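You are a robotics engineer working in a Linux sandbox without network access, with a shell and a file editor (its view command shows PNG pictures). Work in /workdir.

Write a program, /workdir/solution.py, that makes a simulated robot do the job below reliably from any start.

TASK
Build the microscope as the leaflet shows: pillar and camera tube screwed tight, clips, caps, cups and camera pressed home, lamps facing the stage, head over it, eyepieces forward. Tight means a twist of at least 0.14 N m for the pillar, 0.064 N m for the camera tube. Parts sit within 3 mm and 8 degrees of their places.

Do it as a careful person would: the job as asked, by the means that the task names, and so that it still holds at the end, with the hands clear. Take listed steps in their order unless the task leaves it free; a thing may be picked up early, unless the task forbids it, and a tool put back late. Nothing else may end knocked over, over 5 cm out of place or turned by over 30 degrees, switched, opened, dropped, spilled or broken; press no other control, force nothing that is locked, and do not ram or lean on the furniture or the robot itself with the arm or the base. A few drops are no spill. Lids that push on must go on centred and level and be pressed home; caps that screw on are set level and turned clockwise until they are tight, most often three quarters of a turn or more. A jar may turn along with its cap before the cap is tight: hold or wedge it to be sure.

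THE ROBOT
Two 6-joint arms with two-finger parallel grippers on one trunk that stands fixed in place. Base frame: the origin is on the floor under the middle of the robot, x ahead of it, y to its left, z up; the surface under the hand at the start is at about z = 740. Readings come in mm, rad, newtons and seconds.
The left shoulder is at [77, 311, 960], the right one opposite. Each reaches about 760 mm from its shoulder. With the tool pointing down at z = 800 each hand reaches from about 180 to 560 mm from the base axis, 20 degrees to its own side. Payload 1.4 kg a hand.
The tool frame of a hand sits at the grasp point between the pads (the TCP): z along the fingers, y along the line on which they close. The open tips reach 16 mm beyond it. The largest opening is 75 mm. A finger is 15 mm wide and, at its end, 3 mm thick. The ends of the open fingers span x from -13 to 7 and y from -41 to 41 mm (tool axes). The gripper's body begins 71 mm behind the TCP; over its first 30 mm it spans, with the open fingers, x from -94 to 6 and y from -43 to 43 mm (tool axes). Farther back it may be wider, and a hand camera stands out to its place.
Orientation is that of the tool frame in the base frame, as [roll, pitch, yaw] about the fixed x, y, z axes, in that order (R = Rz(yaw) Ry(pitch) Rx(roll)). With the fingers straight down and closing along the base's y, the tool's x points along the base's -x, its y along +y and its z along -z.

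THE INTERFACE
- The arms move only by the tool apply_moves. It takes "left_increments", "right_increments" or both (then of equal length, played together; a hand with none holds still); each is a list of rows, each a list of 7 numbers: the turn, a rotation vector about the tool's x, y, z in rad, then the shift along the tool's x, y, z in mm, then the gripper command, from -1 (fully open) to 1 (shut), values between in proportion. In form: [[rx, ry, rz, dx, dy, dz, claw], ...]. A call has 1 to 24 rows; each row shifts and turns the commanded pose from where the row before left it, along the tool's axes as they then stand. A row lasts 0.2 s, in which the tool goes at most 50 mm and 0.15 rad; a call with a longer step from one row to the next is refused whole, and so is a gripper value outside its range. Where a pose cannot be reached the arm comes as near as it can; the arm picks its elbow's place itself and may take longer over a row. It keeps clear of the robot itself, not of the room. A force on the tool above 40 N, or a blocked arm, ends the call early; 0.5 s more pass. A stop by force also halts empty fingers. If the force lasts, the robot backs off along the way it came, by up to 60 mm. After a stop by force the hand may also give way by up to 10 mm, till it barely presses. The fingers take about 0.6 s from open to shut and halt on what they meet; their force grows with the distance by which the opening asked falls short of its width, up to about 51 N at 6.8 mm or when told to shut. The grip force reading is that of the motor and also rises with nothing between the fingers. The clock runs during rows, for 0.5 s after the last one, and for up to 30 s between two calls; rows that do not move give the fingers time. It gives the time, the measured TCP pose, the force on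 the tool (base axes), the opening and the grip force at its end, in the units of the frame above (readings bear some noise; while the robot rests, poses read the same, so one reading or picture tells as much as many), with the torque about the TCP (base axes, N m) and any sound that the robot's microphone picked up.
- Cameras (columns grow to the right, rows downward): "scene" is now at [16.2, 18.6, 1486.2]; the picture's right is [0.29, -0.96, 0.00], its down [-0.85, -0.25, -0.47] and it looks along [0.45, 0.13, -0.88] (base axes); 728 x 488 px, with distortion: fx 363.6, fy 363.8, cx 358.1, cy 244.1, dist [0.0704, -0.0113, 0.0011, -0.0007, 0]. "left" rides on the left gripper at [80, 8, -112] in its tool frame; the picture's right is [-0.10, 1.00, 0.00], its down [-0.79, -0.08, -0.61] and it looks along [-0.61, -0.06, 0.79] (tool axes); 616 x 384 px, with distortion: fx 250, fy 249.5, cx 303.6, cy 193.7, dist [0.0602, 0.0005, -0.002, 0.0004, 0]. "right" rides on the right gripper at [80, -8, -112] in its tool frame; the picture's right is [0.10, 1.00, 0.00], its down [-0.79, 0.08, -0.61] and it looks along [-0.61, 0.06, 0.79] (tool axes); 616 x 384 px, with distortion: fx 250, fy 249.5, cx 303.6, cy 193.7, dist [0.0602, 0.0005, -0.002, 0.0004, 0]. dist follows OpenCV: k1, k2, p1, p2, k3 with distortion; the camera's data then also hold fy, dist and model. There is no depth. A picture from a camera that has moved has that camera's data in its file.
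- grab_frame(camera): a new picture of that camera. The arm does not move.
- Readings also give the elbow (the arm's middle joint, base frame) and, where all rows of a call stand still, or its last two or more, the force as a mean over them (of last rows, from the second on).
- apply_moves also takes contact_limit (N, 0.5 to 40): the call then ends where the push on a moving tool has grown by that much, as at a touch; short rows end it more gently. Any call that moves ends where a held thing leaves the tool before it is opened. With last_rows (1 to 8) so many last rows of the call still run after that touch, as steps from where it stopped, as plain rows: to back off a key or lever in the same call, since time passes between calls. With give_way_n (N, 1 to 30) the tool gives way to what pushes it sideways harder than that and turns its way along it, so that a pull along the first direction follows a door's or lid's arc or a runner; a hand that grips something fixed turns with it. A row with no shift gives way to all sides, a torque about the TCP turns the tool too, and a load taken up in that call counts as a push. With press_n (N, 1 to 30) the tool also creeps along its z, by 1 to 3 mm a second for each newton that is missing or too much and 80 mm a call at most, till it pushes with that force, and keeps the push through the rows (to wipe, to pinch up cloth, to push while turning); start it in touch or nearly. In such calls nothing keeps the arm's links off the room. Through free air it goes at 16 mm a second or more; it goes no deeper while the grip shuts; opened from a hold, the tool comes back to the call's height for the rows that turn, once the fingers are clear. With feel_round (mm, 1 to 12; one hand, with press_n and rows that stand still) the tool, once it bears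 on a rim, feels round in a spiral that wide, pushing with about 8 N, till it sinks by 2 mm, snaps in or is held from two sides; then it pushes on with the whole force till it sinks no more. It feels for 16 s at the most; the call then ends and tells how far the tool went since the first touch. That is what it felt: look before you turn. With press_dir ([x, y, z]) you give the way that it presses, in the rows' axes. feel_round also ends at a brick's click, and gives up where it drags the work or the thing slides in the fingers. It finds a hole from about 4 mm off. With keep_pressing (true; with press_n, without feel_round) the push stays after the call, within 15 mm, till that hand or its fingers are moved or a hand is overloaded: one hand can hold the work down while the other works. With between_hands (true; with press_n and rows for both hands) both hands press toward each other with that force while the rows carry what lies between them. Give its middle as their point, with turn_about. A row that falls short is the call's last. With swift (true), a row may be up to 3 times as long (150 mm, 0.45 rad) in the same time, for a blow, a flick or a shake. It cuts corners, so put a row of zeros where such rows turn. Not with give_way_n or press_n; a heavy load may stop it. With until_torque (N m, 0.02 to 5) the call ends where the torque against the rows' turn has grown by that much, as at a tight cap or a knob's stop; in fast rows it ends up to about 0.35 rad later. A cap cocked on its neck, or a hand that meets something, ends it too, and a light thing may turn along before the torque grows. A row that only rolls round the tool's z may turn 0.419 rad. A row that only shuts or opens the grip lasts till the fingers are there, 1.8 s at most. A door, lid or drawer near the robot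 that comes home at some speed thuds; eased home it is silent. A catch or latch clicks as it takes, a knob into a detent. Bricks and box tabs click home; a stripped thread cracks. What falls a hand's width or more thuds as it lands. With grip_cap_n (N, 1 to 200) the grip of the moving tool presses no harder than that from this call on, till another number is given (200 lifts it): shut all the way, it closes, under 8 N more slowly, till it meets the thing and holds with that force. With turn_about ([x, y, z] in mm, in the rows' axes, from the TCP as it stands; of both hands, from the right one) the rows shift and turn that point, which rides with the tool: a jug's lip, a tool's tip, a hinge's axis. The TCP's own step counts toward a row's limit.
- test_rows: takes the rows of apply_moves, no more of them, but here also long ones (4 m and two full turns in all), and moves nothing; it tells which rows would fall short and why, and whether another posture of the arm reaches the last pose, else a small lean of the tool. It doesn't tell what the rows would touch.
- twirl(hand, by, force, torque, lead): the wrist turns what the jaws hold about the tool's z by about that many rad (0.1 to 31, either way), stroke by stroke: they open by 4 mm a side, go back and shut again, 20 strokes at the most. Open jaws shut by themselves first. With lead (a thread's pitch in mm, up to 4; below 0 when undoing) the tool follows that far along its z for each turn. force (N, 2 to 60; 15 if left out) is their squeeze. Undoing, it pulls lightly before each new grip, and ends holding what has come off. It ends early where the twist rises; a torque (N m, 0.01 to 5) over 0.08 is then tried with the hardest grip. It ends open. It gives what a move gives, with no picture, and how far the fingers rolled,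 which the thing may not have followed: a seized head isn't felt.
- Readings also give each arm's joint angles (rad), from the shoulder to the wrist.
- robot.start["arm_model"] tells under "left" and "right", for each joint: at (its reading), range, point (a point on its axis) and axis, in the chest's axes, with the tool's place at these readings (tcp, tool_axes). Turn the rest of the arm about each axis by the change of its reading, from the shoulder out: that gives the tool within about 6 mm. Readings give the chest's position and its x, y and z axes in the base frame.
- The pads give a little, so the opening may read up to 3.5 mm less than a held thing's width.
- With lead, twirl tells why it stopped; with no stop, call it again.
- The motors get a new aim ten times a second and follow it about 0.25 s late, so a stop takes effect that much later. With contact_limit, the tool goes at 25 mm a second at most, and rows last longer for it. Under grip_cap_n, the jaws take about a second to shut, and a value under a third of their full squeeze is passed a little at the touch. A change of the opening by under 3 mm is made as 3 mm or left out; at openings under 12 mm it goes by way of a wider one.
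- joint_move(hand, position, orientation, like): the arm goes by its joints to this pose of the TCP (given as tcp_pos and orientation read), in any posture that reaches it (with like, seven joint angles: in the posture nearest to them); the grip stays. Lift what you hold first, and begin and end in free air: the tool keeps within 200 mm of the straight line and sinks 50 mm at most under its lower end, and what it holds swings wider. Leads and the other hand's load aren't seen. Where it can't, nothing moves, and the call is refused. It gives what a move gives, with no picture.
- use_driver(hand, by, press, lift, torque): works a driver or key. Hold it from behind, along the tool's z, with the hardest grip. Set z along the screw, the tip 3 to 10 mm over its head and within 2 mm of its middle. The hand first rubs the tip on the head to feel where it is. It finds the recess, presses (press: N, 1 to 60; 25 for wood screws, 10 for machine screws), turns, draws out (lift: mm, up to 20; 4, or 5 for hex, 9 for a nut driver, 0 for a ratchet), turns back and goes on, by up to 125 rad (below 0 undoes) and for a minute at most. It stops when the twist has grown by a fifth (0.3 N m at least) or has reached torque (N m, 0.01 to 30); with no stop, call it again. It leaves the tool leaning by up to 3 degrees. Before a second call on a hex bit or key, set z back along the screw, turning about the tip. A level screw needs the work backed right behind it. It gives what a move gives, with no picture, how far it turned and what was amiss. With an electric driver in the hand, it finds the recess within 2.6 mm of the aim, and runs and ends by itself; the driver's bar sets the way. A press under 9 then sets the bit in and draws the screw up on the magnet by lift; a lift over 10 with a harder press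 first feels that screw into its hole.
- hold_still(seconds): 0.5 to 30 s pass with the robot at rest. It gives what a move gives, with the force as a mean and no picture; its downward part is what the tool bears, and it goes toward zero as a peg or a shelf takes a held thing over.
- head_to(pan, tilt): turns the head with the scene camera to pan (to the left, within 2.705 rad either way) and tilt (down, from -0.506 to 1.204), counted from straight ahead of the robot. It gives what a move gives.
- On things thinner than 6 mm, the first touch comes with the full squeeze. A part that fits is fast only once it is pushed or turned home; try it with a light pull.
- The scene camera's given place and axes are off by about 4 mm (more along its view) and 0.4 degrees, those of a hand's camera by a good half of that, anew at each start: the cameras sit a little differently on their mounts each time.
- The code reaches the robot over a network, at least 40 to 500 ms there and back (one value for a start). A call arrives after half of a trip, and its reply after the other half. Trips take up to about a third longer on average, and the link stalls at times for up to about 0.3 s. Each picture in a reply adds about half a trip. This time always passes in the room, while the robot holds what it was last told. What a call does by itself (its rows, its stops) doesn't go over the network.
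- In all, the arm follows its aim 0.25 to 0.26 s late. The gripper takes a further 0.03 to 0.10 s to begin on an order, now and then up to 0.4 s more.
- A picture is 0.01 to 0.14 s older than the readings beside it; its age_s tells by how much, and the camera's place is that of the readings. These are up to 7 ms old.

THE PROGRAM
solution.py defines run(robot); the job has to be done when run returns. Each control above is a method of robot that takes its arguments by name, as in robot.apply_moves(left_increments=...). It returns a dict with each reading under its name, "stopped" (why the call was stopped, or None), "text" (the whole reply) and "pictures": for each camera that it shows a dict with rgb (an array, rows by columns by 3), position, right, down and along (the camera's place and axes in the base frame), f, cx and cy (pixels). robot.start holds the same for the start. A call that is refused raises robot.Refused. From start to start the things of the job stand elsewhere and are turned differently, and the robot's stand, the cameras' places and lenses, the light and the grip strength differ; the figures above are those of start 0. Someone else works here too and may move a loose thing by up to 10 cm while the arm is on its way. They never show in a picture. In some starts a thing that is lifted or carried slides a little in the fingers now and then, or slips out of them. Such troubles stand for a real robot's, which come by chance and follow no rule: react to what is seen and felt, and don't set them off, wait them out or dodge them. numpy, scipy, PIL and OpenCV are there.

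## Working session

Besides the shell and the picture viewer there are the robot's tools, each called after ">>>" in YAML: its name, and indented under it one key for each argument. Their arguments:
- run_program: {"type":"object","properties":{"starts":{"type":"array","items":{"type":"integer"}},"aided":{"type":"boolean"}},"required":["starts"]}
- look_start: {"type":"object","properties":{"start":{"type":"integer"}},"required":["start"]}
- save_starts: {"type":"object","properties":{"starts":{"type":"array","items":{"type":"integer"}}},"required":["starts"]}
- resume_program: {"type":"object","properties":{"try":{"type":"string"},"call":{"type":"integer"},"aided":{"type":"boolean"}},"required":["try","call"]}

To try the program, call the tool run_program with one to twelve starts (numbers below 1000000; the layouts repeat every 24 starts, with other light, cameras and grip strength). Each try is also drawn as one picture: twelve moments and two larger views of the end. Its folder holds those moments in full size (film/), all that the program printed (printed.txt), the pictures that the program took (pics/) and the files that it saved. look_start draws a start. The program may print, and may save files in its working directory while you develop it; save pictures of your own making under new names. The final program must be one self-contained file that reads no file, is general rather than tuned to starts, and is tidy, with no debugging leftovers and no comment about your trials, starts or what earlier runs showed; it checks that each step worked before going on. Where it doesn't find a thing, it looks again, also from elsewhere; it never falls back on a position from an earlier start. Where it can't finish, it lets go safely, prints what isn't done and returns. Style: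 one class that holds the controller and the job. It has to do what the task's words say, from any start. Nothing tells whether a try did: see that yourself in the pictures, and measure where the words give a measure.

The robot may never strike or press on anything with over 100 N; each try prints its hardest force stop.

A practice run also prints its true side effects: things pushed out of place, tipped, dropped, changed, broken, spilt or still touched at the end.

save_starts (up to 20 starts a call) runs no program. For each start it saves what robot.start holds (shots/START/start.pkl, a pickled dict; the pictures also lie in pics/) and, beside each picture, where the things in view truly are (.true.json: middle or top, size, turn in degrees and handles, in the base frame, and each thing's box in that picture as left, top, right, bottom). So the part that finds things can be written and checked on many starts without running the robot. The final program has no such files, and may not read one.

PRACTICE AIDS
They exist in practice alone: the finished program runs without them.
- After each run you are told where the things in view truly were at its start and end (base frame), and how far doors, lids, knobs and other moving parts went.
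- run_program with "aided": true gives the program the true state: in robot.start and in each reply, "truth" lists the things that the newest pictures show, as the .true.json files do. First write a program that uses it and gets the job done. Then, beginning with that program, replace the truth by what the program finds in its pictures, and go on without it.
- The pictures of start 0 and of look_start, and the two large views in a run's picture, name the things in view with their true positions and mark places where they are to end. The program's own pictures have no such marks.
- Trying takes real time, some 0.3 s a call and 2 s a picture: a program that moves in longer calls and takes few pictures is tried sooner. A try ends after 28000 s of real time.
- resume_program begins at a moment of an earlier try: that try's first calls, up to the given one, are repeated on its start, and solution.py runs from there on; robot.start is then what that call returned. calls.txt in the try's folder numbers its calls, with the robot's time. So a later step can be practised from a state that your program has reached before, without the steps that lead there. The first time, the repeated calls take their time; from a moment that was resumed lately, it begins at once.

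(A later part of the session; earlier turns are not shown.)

```bash
cd /workdir; cat src/k_control.py src/l_seeing.py
```

```text
# ---------------------------------------------------------------- the controller and the job

STIFFNESS = np.array([80, 78, 80, 20, 10, 10.0])
FRICTION = np.array([4.3, 4.3, 4.3, 5.5, 6, 6.5]) * 1e-3
PECKS = [np.zeros(2)] + [r * np.array([math.cos(a), math.sin(a)]) for r, count in ((1.4, 6), (2.7, 11))
                         for a in np.arange(count) * 2 * math.pi / count * (1 + 4 * (count == 11))]
SQUEEZE = {"filter": 12, "plate": 15, "cap": 35, "cup": 15, "eyepiece": 30, "sleeve": 25, "tube": 30}
SCREWS = {"pillar": SimpleNamespace(squeeze=35, press=2, twist=0.21, turns=4, lead=1.5),
          "tube": SimpleNamespace(squeeze=16, press=6, twist=0.15, turns=3, lead=1.0)}
ASKEW = {"clip": 4 * DEG, "lamp": 4 * DEG, "arm": 1.3 * DEG, "head": 3 * DEG, "camera": 5 * DEG}


class Trouble(Exception):
    """A step has not worked."""


class Builder:
    """Builds the microscope."""

    def __init__(self, robot):
        self.robot, self.belief = robot, Belief()
        self.aim = {hand: tool_pose(robot.start, hand) for hand in SIDE}
        self.claw = {hand: -1.0 for hand in SIDE}
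        self.drift = {hand: 20 for hand in SIDE}
        self.steps, self.heard = leaflet_steps(), []
        self.take(robot.start)

    # ------------------------------------------------------------ moving the arms

    def take(self, reply):
        self.reply = reply
        self.heard += [line for line in reply["text"].splitlines() if line.startswith("heard")]
        for hand in SIDE:
            self.belief.take_reading(hand, joint_angles(reply, hand), reply[hand + "_width"])

    def play(self, hand, aims, **options):
        """Commands one posture after another, counted as the joints read."""
        rows, last = [], self.aim[hand]
        for aim in forward(hand, aims):
            step = difference(aim, last)
            count = int(max(np.linalg.norm(step[:3]) / 48, np.linalg.norm(step[3:]) / 0.14)) + 1
            rows += [nudged(last, step * (i + 1) / count) for i in range(count)]
            last = aim
        for first in range(0, len(rows), 24):
            poses = [self.aim[hand]] + rows[first:first + 24]
            steps = [inverse(a) @ b for a, b in zip(poses, poses[1:])]
            increments = [[*rotvec(step).tolist(), *step[:3, 3].tolist(), self.claw[hand]] for step in steps]
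            self.take(self.robot.apply_moves(**{hand + "_increments": increments}, **options))
            self.aim[hand], self.drift[hand] = poses[-1], self.drift[hand] + 1
            if self.reply["stopped"] or "commanded pose" in self.reply["text"]:
                self.aim[hand], self.belief.push[hand] = tool_pose(self.reply, hand), np.zeros(6)
                self.drift[hand] += 20
                raise Trouble(f"the {hand} arm stopped: {self.reply['stopped'] or 'out of reach'}")

    def lead(self, hand, read):
        """By how much the command has to lead an arm's joints for its load."""
        return (burden(hand, read) - burden(hand, read, self.belief.load(hand))) / STIFFNESS

    def friction(self, hand, read):
        """By how much friction holds an arm's joints back from their command."""
        return FRICTION + 0.08 * np.abs(self.belief.torques(hand, read)) / STIFFNESS

    def follow(self, hand, path, speed=36):
        """Eases the joints through these readings, with the command ahead by what friction will hold back."""
        start, friction = self.belief.read[hand], self.friction(hand, path[-1])
        path = np.vstack([start, path])
        path = np.vstack([start] + [np.linspace(a, b, 2 + int(np.abs(b - a).max() / 0.1))[1:] for a, b in zip(path, path[1:])])
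        tools = forward(hand, path)
        steps = np.array([difference(b, a) for a, b in zip(tools, tools[1:])])
        far = np.maximum(np.linalg.norm(steps[:, :3], axis=1), 330 * np.linalg.norm(steps[:, 3:], axis=1)) + 1e-6
        rows = far.sum() / speed
        count = math.ceil(min(rows + 5, 4 + 6 * rows))
        tick = np.arange(count) + 1.0
        pace = np.minimum(1, np.minimum(tick / 3, ((count + 1 - tick) / 5) ** 1.6))
        marks, along = np.cumsum(pace) / pace.sum() * far.sum(), np.append(0, np.cumsum(far))
        wanted = np.column_stack([np.interp(marks, along, joint) for joint in path.T])
        lead, end_lead = self.lead(hand, start), self.lead(hand, path[-1])
        lag = backward(hand, self.aim[hand]) - start - lead - self.belief.push[hand] / STIFFNESS
        way, aims = np.clip(lag / friction, -1, 1), []
        for i, (before, row) in enumerate(zip(np.vstack([start, wanted]), wanted)):
            coming = wanted[min(i + 2, count - 1)] - before
            way = np.where(np.abs(coming) > 0.0015, np.clip(way + np.sign(coming), -1, 1), way)
            aims.append(row + lead + (end_lead - lead) * marks[i] / marks[-1] + friction * way)
        self.belief.push[hand] = np.zeros(6)
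        self.play(hand, np.array(aims))

    def reading(self, hand, tool):
        """What an arm's joints read when its tool truly has this pose."""
        joints = backward(hand, inverse(self.belief.foot(hand)) @ tool)
        return joints - self.belief.bend(hand, joints - self.belief.bend(hand, joints))

    def load(self, hand):
        part = self.belief.held(hand)
        return part and (part.shape, part.pose)

    def anchor(self, hand):
        """Commands the present pose outright now and then, since a long chain of increments drifts."""
        belief, aim = self.belief, self.aim[hand]
        if self.drift[hand] > 12 and min(Space(belief, hand).clearance(belief.posture(hand), belief.width[hand], self.load(hand))) > 8:
            with contextlib.suppress(self.robot.Refused):
                self.take(self.robot.joint_move(hand=hand, position=aim[:3, 3].tolist(), like=list(self.reply[hand + "_joint angles"]),
                                                orientation=Rotation.from_matrix(aim[:3, :3]).as_euler("xyz").tolist()))
                self.drift[hand] = 0

    def travel(self, hand, posture):
        """Goes to a posture by a way that is free."""
        belief = self.belief
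        route = Space(belief, hand).route(belief.posture(hand), posture, belief.width[hand], self.load(hand))
        if route is None:
            raise Trouble(f"the {hand} arm finds no free way")
        self.anchor(hand)
        self.follow(hand, [joints - belief.bend(hand, joints) for joints in route], 36 if belief.held(hand) is None else 28)
        self.anchor(hand)

    def go(self, hand, tool):
        self.travel(hand, Space(self.belief, hand).postures(tool))

    def slide(self, hand, tool, speed=8):
        """Takes the tool to a pose along a straight line."""
        start = self.belief.pose(hand)
        step = difference(tool, start)
        shares = np.linspace(0, 1, 2 + int(np.linalg.norm(step[:3]) / 15))[1:]
        path = np.array([self.reading(hand, nudged(start, share * step)) for share in shares])
        if slack(path).min() < -0.02:
            raise Trouble(f"the {hand} arm cannot reach")
        self.follow(hand, path, speed)

    def withdraw(self, hand, *steps):
        """Shifts the tool by the first of these steps, or of their halves, that the arm reaches and that leaves most room."""
        belief, space = self.belief, Space(self.belief, hand)
        tools = np.array([[shifted(belief.pose(hand), share * scale * step) for share in (0.25, 0.5, 1)]
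                          for scale in (1, 0.5) for step in steps])
        postures = space.postures(tools)
        room = np.minimum(*space.clearance(postures, belief.width[hand], self.load(hand)))
        merit = np.minimum(room.min(1), 0) + 0.05 * np.minimum(room[:, -1], 10) - 0.4 * np.arange(len(tools))
        self.slide(hand, tools[(merit - 100 * (space.slack(postures).min(1) < 0)).argmax(), -1], 12)

    def settle(self, hand, tool, point=None, loose=None, tolerance=0.8):
        """Brings a point that rides with the tool to where it is at this pose, less exactly along the loose direction.

        The last millimetres are left to the wrist, and to the joints that friction lets go on the way they went."""
        point = tool[:3, 3] if point is None else point
        weigh, strain = np.eye(6) * [1, 1, 1, 55, 55, 55], 0
        if loose is not None:
            weigh[:3, :3] -= 0.8 * np.outer(loose, loose)
        for _ in range(9 if loose is None else 14):
            read, friction = self.belief.read[hand], self.friction(hand, self.belief.read[hand])
            moves = weigh @ both(self.belief.foot(hand)) @ lever(point - tool[:3, 3]) @ jacobian(hand, self.belief.posture(hand))
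            miss = weigh @ lever(point - tool[:3, 3]) @ difference(tool, self.belief.pose(hand))
            if np.linalg.norm(miss[:3]) < tolerance and np.linalg.norm(miss[3:]) < 1.1 * tolerance:
                break
            aim = backward(hand, self.aim[hand])
            strain = strain + miss[:3]
            if np.linalg.norm(strain) > 24:
                break
            way = np.clip((aim - read - self.lead(hand, read)) / friction, -1, 1)
            jump = np.linalg.norm(moves, axis=0) * friction * 0.2
            choices = []
            for free in (np.array([*arm, 1, 1, 1], bool) for arm in np.ndindex(2, 2, 2)):
                turn = np.zeros(6)
                turn[free] = np.linalg.lstsq(moves[:, free], miss, rcond=None)[0]
                risk = (jump * free * np.where(turn * way > 0, 0.7, 1.5))
                choices.append((np.sum((moves @ turn - miss) ** 2) + risk @ risk, turn))
            turn = min(choices, key=lambda choice: choice[0])[1]
            turn *= np.abs(turn) * np.linalg.norm(moves, axis=0) > 0.25
            back = friction * (np.sign(turn) * np.maximum(0.6 - way * np.sign(turn), 0) - 0.8 * way * (turn == 0))
            self.play(hand, aim + np.outer([0.6, 1, 1, 1], back) + np.outer([0.1, 0.45, 0.75, 0.9], turn))
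        return (lever(point - tool[:3, 3]) @ difference(tool, self.belief.pose(hand)))

    def fall(self, hand, point):
        """The step of a point that rides with the tool when the shoulder alone lowers it by a radian."""
        return self.belief.foot(hand)[:3, :3] @ jacobian(hand, self.belief.posture(hand), apply(inverse(self.belief.foot(hand)), point))[:3, 1]

    def dip(self, hand, point, axis, depth):
        """Moves a point that rides with the tool against an axis by the shoulder alone, which makes for a sure path.

        Friction holds the other joints. If the point meets something, it bears on it with a few newtons."""
        read, aim = self.belief.read[hand], backward(hand, self.aim[hand])
        inside, rest, way = apply(inverse(self.belief.pose(hand)), point), read + self.lead(hand, read), np.sign(depth)
        end = rest[1] + way * self.friction(hand, read)[1] - depth / (self.fall(hand, point) @ axis)
        aims = np.tile((aim + rest) / 2, (4, 1))
        for extra in (0, 0.005, 0.010, 0.016):
            aims[:, 1] = np.linspace(backward(hand, self.aim[hand])[1], end + way * extra, 5)[1:]
            self.play(hand, aims)
            if way * ((point - apply(self.belief.pose(hand), inside)) @ axis - depth) > -0.6:
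                break

    def bear(self, hand, path, point, forces, **options):
        """Runs through tool poses while a point that rides with the tool pushes with these forces, one for each."""
        belief = self.belief
        inside, aims, last, way = apply(inverse(belief.pose(hand)), point), [], belief.read[hand], np.zeros(6)
        belief.push[hand] = np.zeros(6)
        for tool, force in zip(path, np.broadcast_to(forces, (len(path), 3))):
            read = self.reading(hand, tool)
            push = jacobian(hand, read, apply(forward(hand, read), inside))[:3].T @ force * 1e-3
            way = np.where(np.abs(read - last) > 0.002, np.sign(read - last), way) * bool(aims)
            way[1] = way[1] or 0.8 * np.clip(push[1] / 0.5, -1, 1)
            give = 1 / STIFFNESS + belief.errors[belief.span(hand, FLEX)]
            aims.append(read + self.lead(hand, read) + push * give + way * self.friction(hand, read))
            last = read
        belief.push[hand] = push
        self.play(hand, np.array(aims), **options)

    def stir(self, hand, tool, point, axis, force, reach, done=lambda: False):
        """Pushes a point against an axis and drives it round in growing circles, till done or till they reach so far."""
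        inside, across = apply(inverse(self.belief.pose(hand)), point), unit(cross(axis, [1, 0.3, 0]))
        circle = np.array([rot(a * axis) @ across for a in np.arange(1, 11) * math.pi / 5])
        side, middle = 0.3 * force, point
        while side < 1.6 * force + 2 and not done():
            now = apply(self.belief.pose(hand), inside)
            there = shifted(tool, (now - apply(tool, inside)) @ axis * axis)
            self.bear(hand, [there] * 10, now, side * circle - force * axis)
            gone = np.linalg.norm(cross(apply(self.belief.pose(hand), inside) - middle, axis))
            self.note("stir", side, apply(self.belief.pose(hand), inside) - middle, np.array(self.reply[hand + "_wrist_force"]))
            if gone > reach:
                break
            side += 0.5 if gone < 0.4 else 0.25

    def twist(self, hand, pose):
        """The torque in N m that a tool gives about the z axis of a pose."""
        arm = (self.belief.pose(hand)[:3, 3] - pose[:3, 3]) * 1e-3
        return -(self.reply[hand + "_wrist_torque"] + cross(arm, self.reply[hand + "_wrist_force"])) @ pose[:3, 2]

    def open(self, hand, width):
        self.claw[hand] = 1 - 2 * min(width, 75) / 75
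        if abs(self.belief.width[hand] - min(width, 75)) > 1.5:
            self.play(hand, np.tile(backward(hand, self.aim[hand]), (3, 1)))

    def shut(self, hand, force):
        self.claw[hand] = 1.0
        self.play(hand, np.tile(backward(hand, self.aim[hand]), (3, 1)), grip_cap_n=force)
        return self.belief.width[hand]

    def park(self, hand):
        if np.abs(self.belief.read[hand] - PARK).max() > 0.2:
            self.travel(hand, PARK)

    # ------------------------------------------------------------ looking

    def look(self, name, *first, slides=True):
        """Takes a picture and fits all that it shows, these things first. Gives each thing's share of found edges."""
        belief = self.belief
        self.picture = picture = Picture(self.robot.grab_frame(camera=name)["pictures"][name])
        for finger in (0, 1) if name in SIDE and not belief.held(name) else ():
            belief.observe(name, picture, finger)
        order = sorted(belief.things, key=lambda thing: (thing.kind != "base", "tray" in thing.kind, -thing.shape.radius))
        order = [thing for thing in order if thing.kind != "leaflet" and thing not in first]
        for part in first:
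            if part.holder in SIDE and slides:
                self.check_grip(name, picture, part)
        return {thing: belief.observe(name, picture, thing) for thing in [*first, *order]}

    def check_grip(self, name, picture, part):
        """Follows a held part if the picture shows that it has slid or turned between the pads."""
        belief = self.belief
        belief.loosen(part, belief.in_grip(part, (0.2, 0.05, 0.2), 0.25))
        still = belief.observe(name, picture, part, extra=np.zeros((6, 6)))
        for scale in (1, 3) if still else ():
            wide = belief.in_grip(part, (2 * scale, 0.2, 2 * scale), (0.5, 4 * scale + 4 * (part.shape.radius < 45), 0.5))
            share, step = belief.observe(name, picture, part, extra=wide) or (0, None)
            if share > max(still[0] + 0.05 + 0.025 * scale, 0.45):
                self.note("SLID", still[0], share, step)
                belief.loosen(part, wide / scale, step)
                break


    def vantage(self, hand, targets, distance, rises=(35, 90), avoid=()):
        """Brings a hand's camera to where it sees some points from about this far, across the lines of sight to avoid.

        Gives its line of sight, or None if there is no such place."""
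        belief, count, targets = self.belief, 6000, np.reshape(targets, (-1, 3))
        space, random = Space(belief, hand), np.random.default_rng(len(avoid))
        far, rise = distance * random.uniform(0.8, 1.9, count), random.uniform(*rises, count) * DEG
        sight = spin(2, random.uniform(-math.pi, math.pi, count)) @ spin(1, math.pi / 2 + rise)
        axes = sight @ spin(2, random.uniform(-math.pi, math.pi, count)) @ spin(1, random.uniform(5, 25, count) * DEG)
        eyes = targets.mean(0) - far[:, None] * sight[..., 2]
        postures = space.postures(frames(eyes - axes @ [80, 0, -112], axes))
        merit = -np.abs(np.log(far / distance)) * 3 - 0.15 * np.linalg.norm(postures - belief.posture(hand), axis=1)
        if len(avoid):
            merit -= 2.5 * ((sight[..., 2] @ np.transpose(avoid)) ** 2).max(1)
        order = np.argsort(-merit)
        order = order[space.slack(postures[order]) > 0.12]
        if len(order):
            order = order[np.minimum(*space.clearance(postures[order], belief.width[hand], self.load(hand))) > 22]
        scene = [solid for solid in belief.scene(OTHER[hand]) if solid[0].distance(apply(inverse(solid[1]), targets)).min() > 3]
        for i in order[:60]:
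            merit[i] -= 4 * np.mean(cast(scene, frame(eyes[i]), unit(targets - eyes[i]))[0] < np.linalg.norm(targets - eyes[i], axis=1) - 8)
        for i in sorted(order[:60], key=lambda i: -merit[i])[:5]:
            if space.route(belief.posture(hand), postures[i], belief.width[hand], self.load(hand)):
                self.travel(hand, postures[i])
                return sight[i, :, 2]
        return None
```

```bash
cd /workdir; cat src/m_job.py
```

```text
    # ------------------------------------------------------------ taking and leaving parts

    def grasp(self, part, leg, squeeze=None):
        """Takes a part with a leg's grip, after a close look at it and at what lies round it."""
        belief, hand, width = self.belief, leg.hand, min(leg.width + leg.start.spare, 75)
        self.park(OTHER[hand])
        self.claw[hand] = max(self.claw[hand], 1 - 2 * width / 75)
        self.go(hand, belief.pose(part) @ leg.take @ frame(-35 * Z))
        self.open(hand, width)
        self.review(hand, part)
        self.slide(hand, belief.pose(part) @ leg.take @ frame(-14 * Z))
        self.review(hand, part, wide=False)
        tool = belief.pose(part) @ leg.take
        self.settle(hand, tool @ frame(-5 * Z), tolerance=2.5)
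        miss = self.settle(hand, tool, tolerance=1.0 if part.shape.radius < 32 or part.kind in ("plate", "lamp") else 2.0)
        if np.linalg.norm(miss[:3]) > 5:
            raise Trouble(f"something is in the way at the {part.kind}")
        width = self.shut(hand, squeeze or SQUEEZE.get(part.kind, 50))
        self.note("grasp", part.kind, miss, width, leg.width)
        if not -4.5 - 6 * (part.kind == "cup") < width - leg.width < 3:
            self.open(hand, leg.width + leg.start.spare)
            if part.seat is None:
                belief.loosen(part, doubt((4, 4, 1), (3, 3, 12)))
            raise Trouble(f"the {part.kind} is not in the grip")

    def hold(self, part, leg):
        """From now on a part rides with the hand whose fingers have shut on it and lined it up."""
        belief, hand = self.belief, leg.hand
        belief.hand_over(part, hand)
        part.pose = turned(part.pose, swing(part.pose[:3, :3] @ leg.grip[:3, 1], Y), apply(part.pose, leg.point))
        part.pose = shifted(part.pose, -apply(part.pose, leg.point)[1] * Y)
        part.pinched, self.gripped = leg.point, belief.width[hand]
        belief.loosen(part, belief.in_grip(part, (0.6, 20, 0.6), (20, 2, 20)))
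        slopes = both(belief.pose(hand)).T @ belief.between(part, hand, apply(belief.pose(part), leg.point))
        belief.constrain(slopes[[1, 3, 5]], np.zeros(3), np.array([0.3, 0.012, 0.012]))
        if part.kind in ("clip", "lamp"):
            roll = lever(belief.pose(part)[:3, :3] @ (part.shape.middle - leg.point))[:, 3:] @ belief.pose(part)[:3, 2]
            belief.loosen(part, np.outer(roll, roll) * (2 * DEG) ** 2)

    def pick_up(self, part, leg):
        self.grasp(part, leg)
        self.hold(part, leg)
        self.slide(leg.hand, shifted(self.belief.pose(leg.hand), leg.start.out))
        self.check_hold(part)

    def check_hold(self, part):
        share = self.look(part.holder, part)[part]
        self.note("held", share, self.belief.width[part.holder])
        if self.belief.width[part.holder] < 0.5 * self.gripped:
            raise Trouble(f"the {part.kind} has slipped out")

    def let_go(self, hand, spare):
        """Opens the fingers and draws them back."""
        tool = self.belief.pose(hand)
        self.open(hand, self.belief.width[hand] + spare + 1)
        self.withdraw(hand, -35 * tool[:3, 2], 35 * unit(Z - tool[:3, 2]), 35 * Z)

    def set_down(self, part, stop, goal):
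        belief, hand = self.belief, part.holder
        self.go(hand, shifted(goal, 22 * Z) @ inverse(part.pose))
        self.check_hold(part)
        self.review(hand)
        self.slide(hand, shifted(goal, 5 * Z) @ inverse(part.pose))
        self.settle(hand, shifted(goal, 3 * Z) @ inverse(part.pose), tolerance=2)
        low = apply(belief.pose(part), part.shape.cloud)
        low = low[low[:, 2].argmin()]
        self.dip(hand, low, Z, low[2] - TABLE + 0.5)
        pose = belief.pose(part)
        self.note("down", difference(pose, goal))
        belief.hand_over(part, None)
        belief.pin(part, frame([*pose[:2, 3], goal[2, 3]], goal[:3, :3]), np.zeros((6, 6)))
        belief.loosen(part, doubt((2.5, 2.5, 0.4), (1.5, 1.5, 5)))
        self.let_go(hand, stop.spare)
        self.review(hand, part, wide=False)

    def put_aside(self, part):
        """Lays a held part on a free place of the mat."""
        belief = self.belief
        _, stop, goal = best_goal(belief, part, table_stops(belief, Space(belief, part.holder), part))
        if stop is None:
            raise Trouble(f"there is no place to lay the {part.kind} down")
        self.set_down(part, stop, goal)

    # ------------------------------------------------------------ putting parts in

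    def home(self, seat):
        return self.belief.pose(seat.parent) @ seat.pose

    def tip(self, part):
        return apply(self.belief.pose(part), part.shape.low[2] * Z)

    def offset(self, part, seat):
        """Where a part's lower end is against where it is when home, in the seat's axes."""
        return apply(inverse(self.home(seat)), self.tip(part)) - part.shape.low[2] * Z

    def yaw(self, part, seat, folds=None):
        """By how much a part is turned from the way it has to face in its seat."""
        axes, folds = (inverse(self.home(seat)) @ self.belief.pose(part))[:3, :3], folds or (4 if part.kind == "camera" else 1)
        return wrap(folds * math.atan2(axes[1, 0] - axes[0, 1], axes[0, 0] + axes[1, 1])) / folds

    def tool_for(self, part, seat, offset, yaw=None):
        """The tool's pose that puts a held part square to its seat, by this offset in the seat's axes from home."""
        yaw = self.yaw(part, seat, 1) if yaw is None else yaw
        return self.home(seat) @ frame(offset, spin(2, yaw)) @ inverse(part.pose)

    def watch(self, part, seat, eyes, slides=True):
        shares = [self.look(eye, seat.parent, part, slides=slides) for eye in eyes]
        slopes = self.belief.between(part, seat.parent, self.tip(part))[:3]
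        self.note("watch", [(s[part], s[seat.parent]) for s in shares], self.offset(part, seat), "sd", np.sqrt(np.diag(slopes @ self.belief.covariance @ slopes.T)))
        return max(share[part] or 0 for share in shares)

    def witness(self, hand, seat):
        """Brings the other hand's camera to see a seat's mouth from the side. Gives the cameras that see it."""
        home = self.home(seat)
        mouth, axis = apply(home, (SHAPES[seat.kind].low[2] + seat.entry) * Z), home[:3, 2]
        sight = unit(mouth - apply(self.belief.pose(hand), [80, 0, -112]))
        targets = [mouth + up * axis + 6 * side for up in (1, 8, 16) for side in (X, Y, -X, -Y)]
        return [hand] if self.vantage(OTHER[hand], targets, 170, (15, 50), [sight, axis]) is None else [OTHER[hand], hand]

    def poise(self, part, seat, spot, yaw):
        """Holds a part where a dip of the shoulder takes it to this spot at its seat's mouth."""
        hand, home = part.holder, self.home(seat)
        fall = self.fall(hand, self.tip(part))
        offset = np.append(spot, seat.entry) + 3.2 * (fall @ home[:3, :3]) / (fall @ home[:3, 2])
        miss = self.settle(hand, self.tool_for(part, seat, offset, yaw), apply(home, offset + part.shape.low[2] * Z),
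                           unit(fall), 0.55 * seat.catch)
        self.note("poised", spot, miss)

    def push(self, part, seat, forces):
        """Pushes a held part toward its seat with one force after another. Gives how far it still is from home."""
        tool = self.tool_for(part, seat, self.offset(part, seat) * Z)
        self.bear(part.holder, [tool] * len(forces), self.tip(part), -np.outer(forces, self.home(seat)[:3, 2]))
        self.note("push", forces[-1], self.offset(part, seat), np.array(self.reply[part.holder + "_wrist_force"]))
        return self.offset(part, seat)[2]

    def enter(self, part, seat, yaw):
        """Brings a held part into the mouth of its seat, trying spot after spot round where it is seen."""
        hand, axis = part.holder, self.home(seat)[:3, 2]
        self.go(hand, self.tool_for(part, seat, (seat.entry + 14) * Z, yaw))
        self.check_hold(part)
        eyes = self.witness(hand, seat)
        self.slide(hand, self.tool_for(part, seat, (seat.entry + 7) * Z, yaw), 4)
        for count, spot in enumerate(PECKS):
            if count % 3 == 0:
                self.watch(part, seat, eyes)
            self.poise(part, seat, spot * seat.catch, yaw)
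            self.dip(hand, self.tip(part), axis, self.offset(part, seat)[2] - seat.entry + min(seat.free, 2.8))
            self.note("dipped", seat.entry, self.offset(part, seat))
            if seat.drop or self.push(part, seat, [1, 2, 3, 3]) < seat.entry - 0.55 * seat.free:
                self.watch(part, seat, eyes, slides=not seat.drop)
                if seat.drop or self.offset(part, seat)[2] < seat.entry - 0.4 * seat.free:
                    return
            self.push(part, seat, [1, 0])
            self.dip(hand, self.tip(part), axis, self.offset(part, seat)[2] - seat.entry - 3)
        raise Trouble(f"the {part.kind} does not go in")

    def lower(self, part, seat, yaw):
        """Slides a held part down to its seat, pushing harder while it sticks."""
        height, force = self.offset(part, seat)[2], 2.0
        while height > 1.2 and force < 15:
            heights = np.linspace(height, max(height - 30, -0.5), 3 + int(min(height, 30) / 5))
            path = [self.tool_for(part, seat, h * Z, yaw) for h in heights]
            self.bear(part.holder, path, self.tip(part), -force * self.home(seat)[:3, 2])
            height, before = self.offset(part, seat)[2], height
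            force += 3 if height > (before + heights[-1]) / 2 else 0
            self.note("lowered", force, self.offset(part, seat), np.array(self.reply[part.holder + "_wrist_force"]))
        self.push(part, seat, [force, force + 1, force + 1])
        return self.push(part, seat, [force / 2, 0])

    def press(self, part, seat):
        """Presses a held part toward its seat, harder and harder, till it is heard to snap in."""
        self.heard.clear()
        before = 3
        for force in range(6, 31, 3):
            self.push(part, seat, np.linspace(before, force, 4)[1:])
            before = force
            if any("snap" in sound or "click" in sound for sound in self.heard):
                seat.fast = True
                break
        self.push(part, seat, np.linspace(before, 0, 5)[1:])

    def stamp(self, part, seat):
        """Presses a part that sits loosely on its seat home with the fingertips."""
        belief, found = self.belief, best_stamp(self.belief, part)
        if found is None:
            raise Trouble(f"no hand can press the {part.kind} home")
        (hand, touch), (height, width), axis = found, TOPS[part.kind], self.home(seat)[:3, 2]
        self.note("stamp", hand, angle(touch[:3, 2], -Z) / DEG)
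        self.park(OTHER[hand])
        self.claw[hand] = 1 - 2 * width / 75
        self.go(hand, belief.pose(part) @ frame(12 * Z) @ touch)
        self.review(hand, part, wide=False)
        top = apply(belief.pose(part), height * Z)
        self.settle(hand, belief.pose(part) @ frame(2.5 * Z) @ touch, top + 2.5 * axis, axis, 0.9)
        self.heard.clear()
        for force in range(3, 31, 3):
            self.bear(hand, [belief.pose(part) @ touch] * 3, top, -np.outer(force - np.arange(2, -1, -1), axis))
            self.note("stamped", force, difference(belief.pose(hand), belief.pose(part) @ touch), np.array(self.reply[hand + "_wrist_force"]))
            seat.fast = any("snap" in sound for sound in self.heard)
            if seat.fast:
                break
        self.bear(hand, [belief.pose(part) @ touch] * 4, top, -np.outer(np.linspace(force, 0, 5)[1:], axis))
        self.withdraw(hand, 30 * axis, 30 * unit(axis - belief.pose(hand)[:3, 2]))
        if seat.fast:
            belief.pin(part, seat.pose @ frame(axes=spin(2, self.yaw(part, seat, 1))), doubt(0.4, (seat.lean, seat.lean, 3 * (part.kind in SWIVELS))))
        self.confirm(part, seat, hand)

    def leave(self, part, seat, height):
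        """Lets go of a part that is in its seat, this far from home, and sees that it stays there."""
        belief, hand = self.belief, part.holder
        pose = seat.pose @ frame(height * Z, spin(2, self.yaw(part, seat, 1) * (part.kind in SWIVELS)))
        part.holder, part.seat, seat.part = seat.parent, seat, part
        belief.pin(part, pose, doubt((0.4, 0.4, 0.4 if seat.fast else 1.5), (seat.lean, seat.lean, 3 * (part.kind in SWIVELS))))
        self.let_go(hand, 7)
        self.confirm(part, seat, hand)

    def confirm(self, part, seat, hand):
        share = self.watch(part, seat, [hand])
        self.note("tilt", angle(part.pose[:3, 2], seat.pose[:3, 2]) / DEG, "yaw", self.yaw(part, seat) / DEG)

    def bring(self, part, seat):
        """Takes a loose part to its seat, by way of the table where the grip has to change, and puts it in."""
        belief = self.belief
        for _ in range(5):
            cost, legs = plan(belief, part, seat)
            self.note("plan", part.kind, cost, [(leg.hand, np.degrees(angle((leg.goal @ leg.grip)[:3, 2], -Z))) for leg in legs])
            if not legs:
                raise Trouble(f"no hand reaches the {part.kind} and its seat")
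            leg = legs[0]
            self.pick_up(part, leg)
            _, stop, goal = best_goal(belief, part, seat_stops(belief, Space(belief, leg.hand), seat) if leg.end.seated else [leg.end])
            if stop is None:
                self.put_aside(part)
            elif stop.seated:
                break
            else:
                self.set_down(part, stop, goal)
        else:
            raise Trouble(f"the {part.kind} cannot be taken the right way")
        yaw, height = rotvec(inverse(self.home(seat)) @ goal)[2], 0.0
        self.enter(part, seat, yaw)
        self.park(OTHER[leg.hand])
        if seat.fit == "press":
            self.press(part, seat)
        elif seat.fit == "screw":
            height = SCREWS[part.kind].turns * SCREWS[part.kind].lead
            self.push(part, seat, [4, 4, 2, 0])
        elif not seat.drop:
            self.lower(part, seat, yaw)
        self.leave(part, seat, height)

    # ------------------------------------------------------------ turning parts in their seats

    def take_to_turn(self, part, yaw, squeeze=None):
        """Grips a seated part for turning it. Gives the leg, the part's axis as a pose at the pads, and the tool's arc."""
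        found = best_stroke(self.belief, part, yaw)
        if found is None:
            raise Trouble(f"no hand can turn the {part.kind}")
        leg, stroke = found
        self.note("stroke", part.kind, leg.hand, yaw / DEG, stroke / DEG, angle((self.belief.pose(part) @ leg.take)[:3, 2], -Z) / DEG, leg.point)
        self.grasp(part, leg, squeeze)
        return leg, self.belief.pose(part) @ frame(leg.point[2] * Z), stroke

    def arc(self, tool, pivot, yaw):
        shares = np.linspace(0, 1, math.ceil(abs(yaw) / 0.125) + 2)
        return [turned(tool, share * yaw * pivot[:3, 2], pivot[:3, 3]) for share in shares]

    def screw(self, part, seat):
        """Turns a part clockwise, stroke by stroke, till the pads slip on it at a twist well above the one asked for."""
        belief, thread = self.belief, SCREWS[part.kind]
        leg, pivot, stroke = self.take_to_turn(part, -200 * DEG, thread.squeeze)
        hand, down = leg.hand, -pivot[:3, 2]
        arc = self.arc(belief.pose(hand), pivot, stroke)
        while True:
            twists = []
            for half in (arc[:len(arc) // 2], arc[len(arc) // 2:]):
                self.bear(hand, [belief.pose(hand), *half, half[-1], half[-1]], pivot[:3, 3], thread.press * down)
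                twists.append(-self.twist(hand, pivot))
            self.bear(hand, [belief.pose(hand)] * 2, pivot[:3, 3], np.zeros(3))
            part.turns -= stroke / (2 * math.pi)
            self.note("twist", twists, part.turns, self.spy(hand))
            seat.fast = np.mean(twists) > thread.twist and part.turns > 0.7 * thread.turns
            if seat.fast or part.turns > thread.turns + 2.5:
                break
            self.open(hand, leg.width + 12)
            self.follow(hand, [self.reading(hand, tool) for tool in [*arc[::-3], arc[0]]], 45)
            self.shut(hand, thread.squeeze)
        belief.pin(part, seat.pose, doubt((0.3, 0.3, 0.3 if seat.fast else 2), (seat.lean, seat.lean, 0)))
        if seat.parent.kind in SWIVELS:
            self.unsettle(seat.parent, 10)
        self.let_go(hand, 9)
        self.confirm(part, seat, hand)
        if not seat.fast:
            raise Trouble(f"the {part.kind} does not get tight")

    def unsettle(self, part, degrees, yaw=0.0):
        """Allows that a seated part has turned about its axis by about this angle."""
        part.pose = about_z(part.pose, yaw)
        span = self.belief.span(part)
        self.belief.covariance[span, span] += doubt(0.15, (0.3 * part.seat.lean, 0.3 * part.seat.lean, degrees))

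    def swivel(self, part, seat):
        """Turns a seated part till it faces as it should."""
        belief = self.belief
        for _ in range(6):
            if abs(self.yaw(part, seat)) < ASKEW[part.kind]:
                return
            leg, pivot, stroke = self.take_to_turn(part, -self.yaw(part, seat))
            hand, tool = leg.hand, belief.pose(leg.hand)
            stroke = min(stroke, -self.yaw(part, seat), key=abs) if abs(stroke) > 20 * DEG else -self.yaw(part, seat)
            done = aim = 0.0
            for _ in range(4):
                arc = self.arc(turned(tool, done * pivot[:3, 2], pivot[:3, 3]), pivot, aim + stroke - 2 * done)
                aim += stroke - done
                self.bear(hand, arc + arc[-1:], pivot[:3, 3], -0.5 * pivot[:3, 2])
                done = rotvec(belief.pose(hand) @ inverse(tool)) @ pivot[:3, 2]
                self.note("swivel", stroke / DEG, done / DEG, self.twist(hand, pivot))
                if abs(stroke - done) < 0.4 * ASKEW[part.kind]:
                    break
            self.bear(hand, [belief.pose(hand)] * 2, pivot[:3, 3], np.zeros(3))
            self.unsettle(part, 2 + abs(done) / DEG / 15, done)
            self.let_go(hand, 9)
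            self.confirm(part, seat, hand)
        raise Trouble(f"the {part.kind} does not face the right way")

    # ------------------------------------------------------------ the job

    def recover(self):
        """Frees both hands after a step that has not worked."""
        belief = self.belief
        for hand in sorted(SIDE, key=lambda hand: belief.held(hand) is not None):
            part = belief.held(hand)
            if part and belief.width[hand] < 0.5 * self.gripped:
                self.lose(part)
            elif part:
                self.withdraw(hand, 25 * Z, 45 * Z)
                self.put_aside(part)
            if min(Space(belief, hand).clearance(belief.posture(hand), belief.width[hand])) < 10:
                self.let_go(hand, 8 * (self.claw[hand] == 1))
            self.park(hand)

    def fill(self, seat):
        """Gets one seat's part in, fast and facing the right way."""
        if seat.part is None:
            parts = [thing for thing in self.belief.things if thing.kind == seat.kind and thing.seat is None]
            self.bring(min(parts, key=lambda part: plan(self.belief, part, seat)[0] if len(parts) > 1 else 0), seat)
        if seat.fit == "screw" and not seat.fast:
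            self.screw(seat.part, seat)
        if seat.kind in SWIVELS:
            self.swivel(seat.part, seat)

    def note(self, *words):
        pass
```

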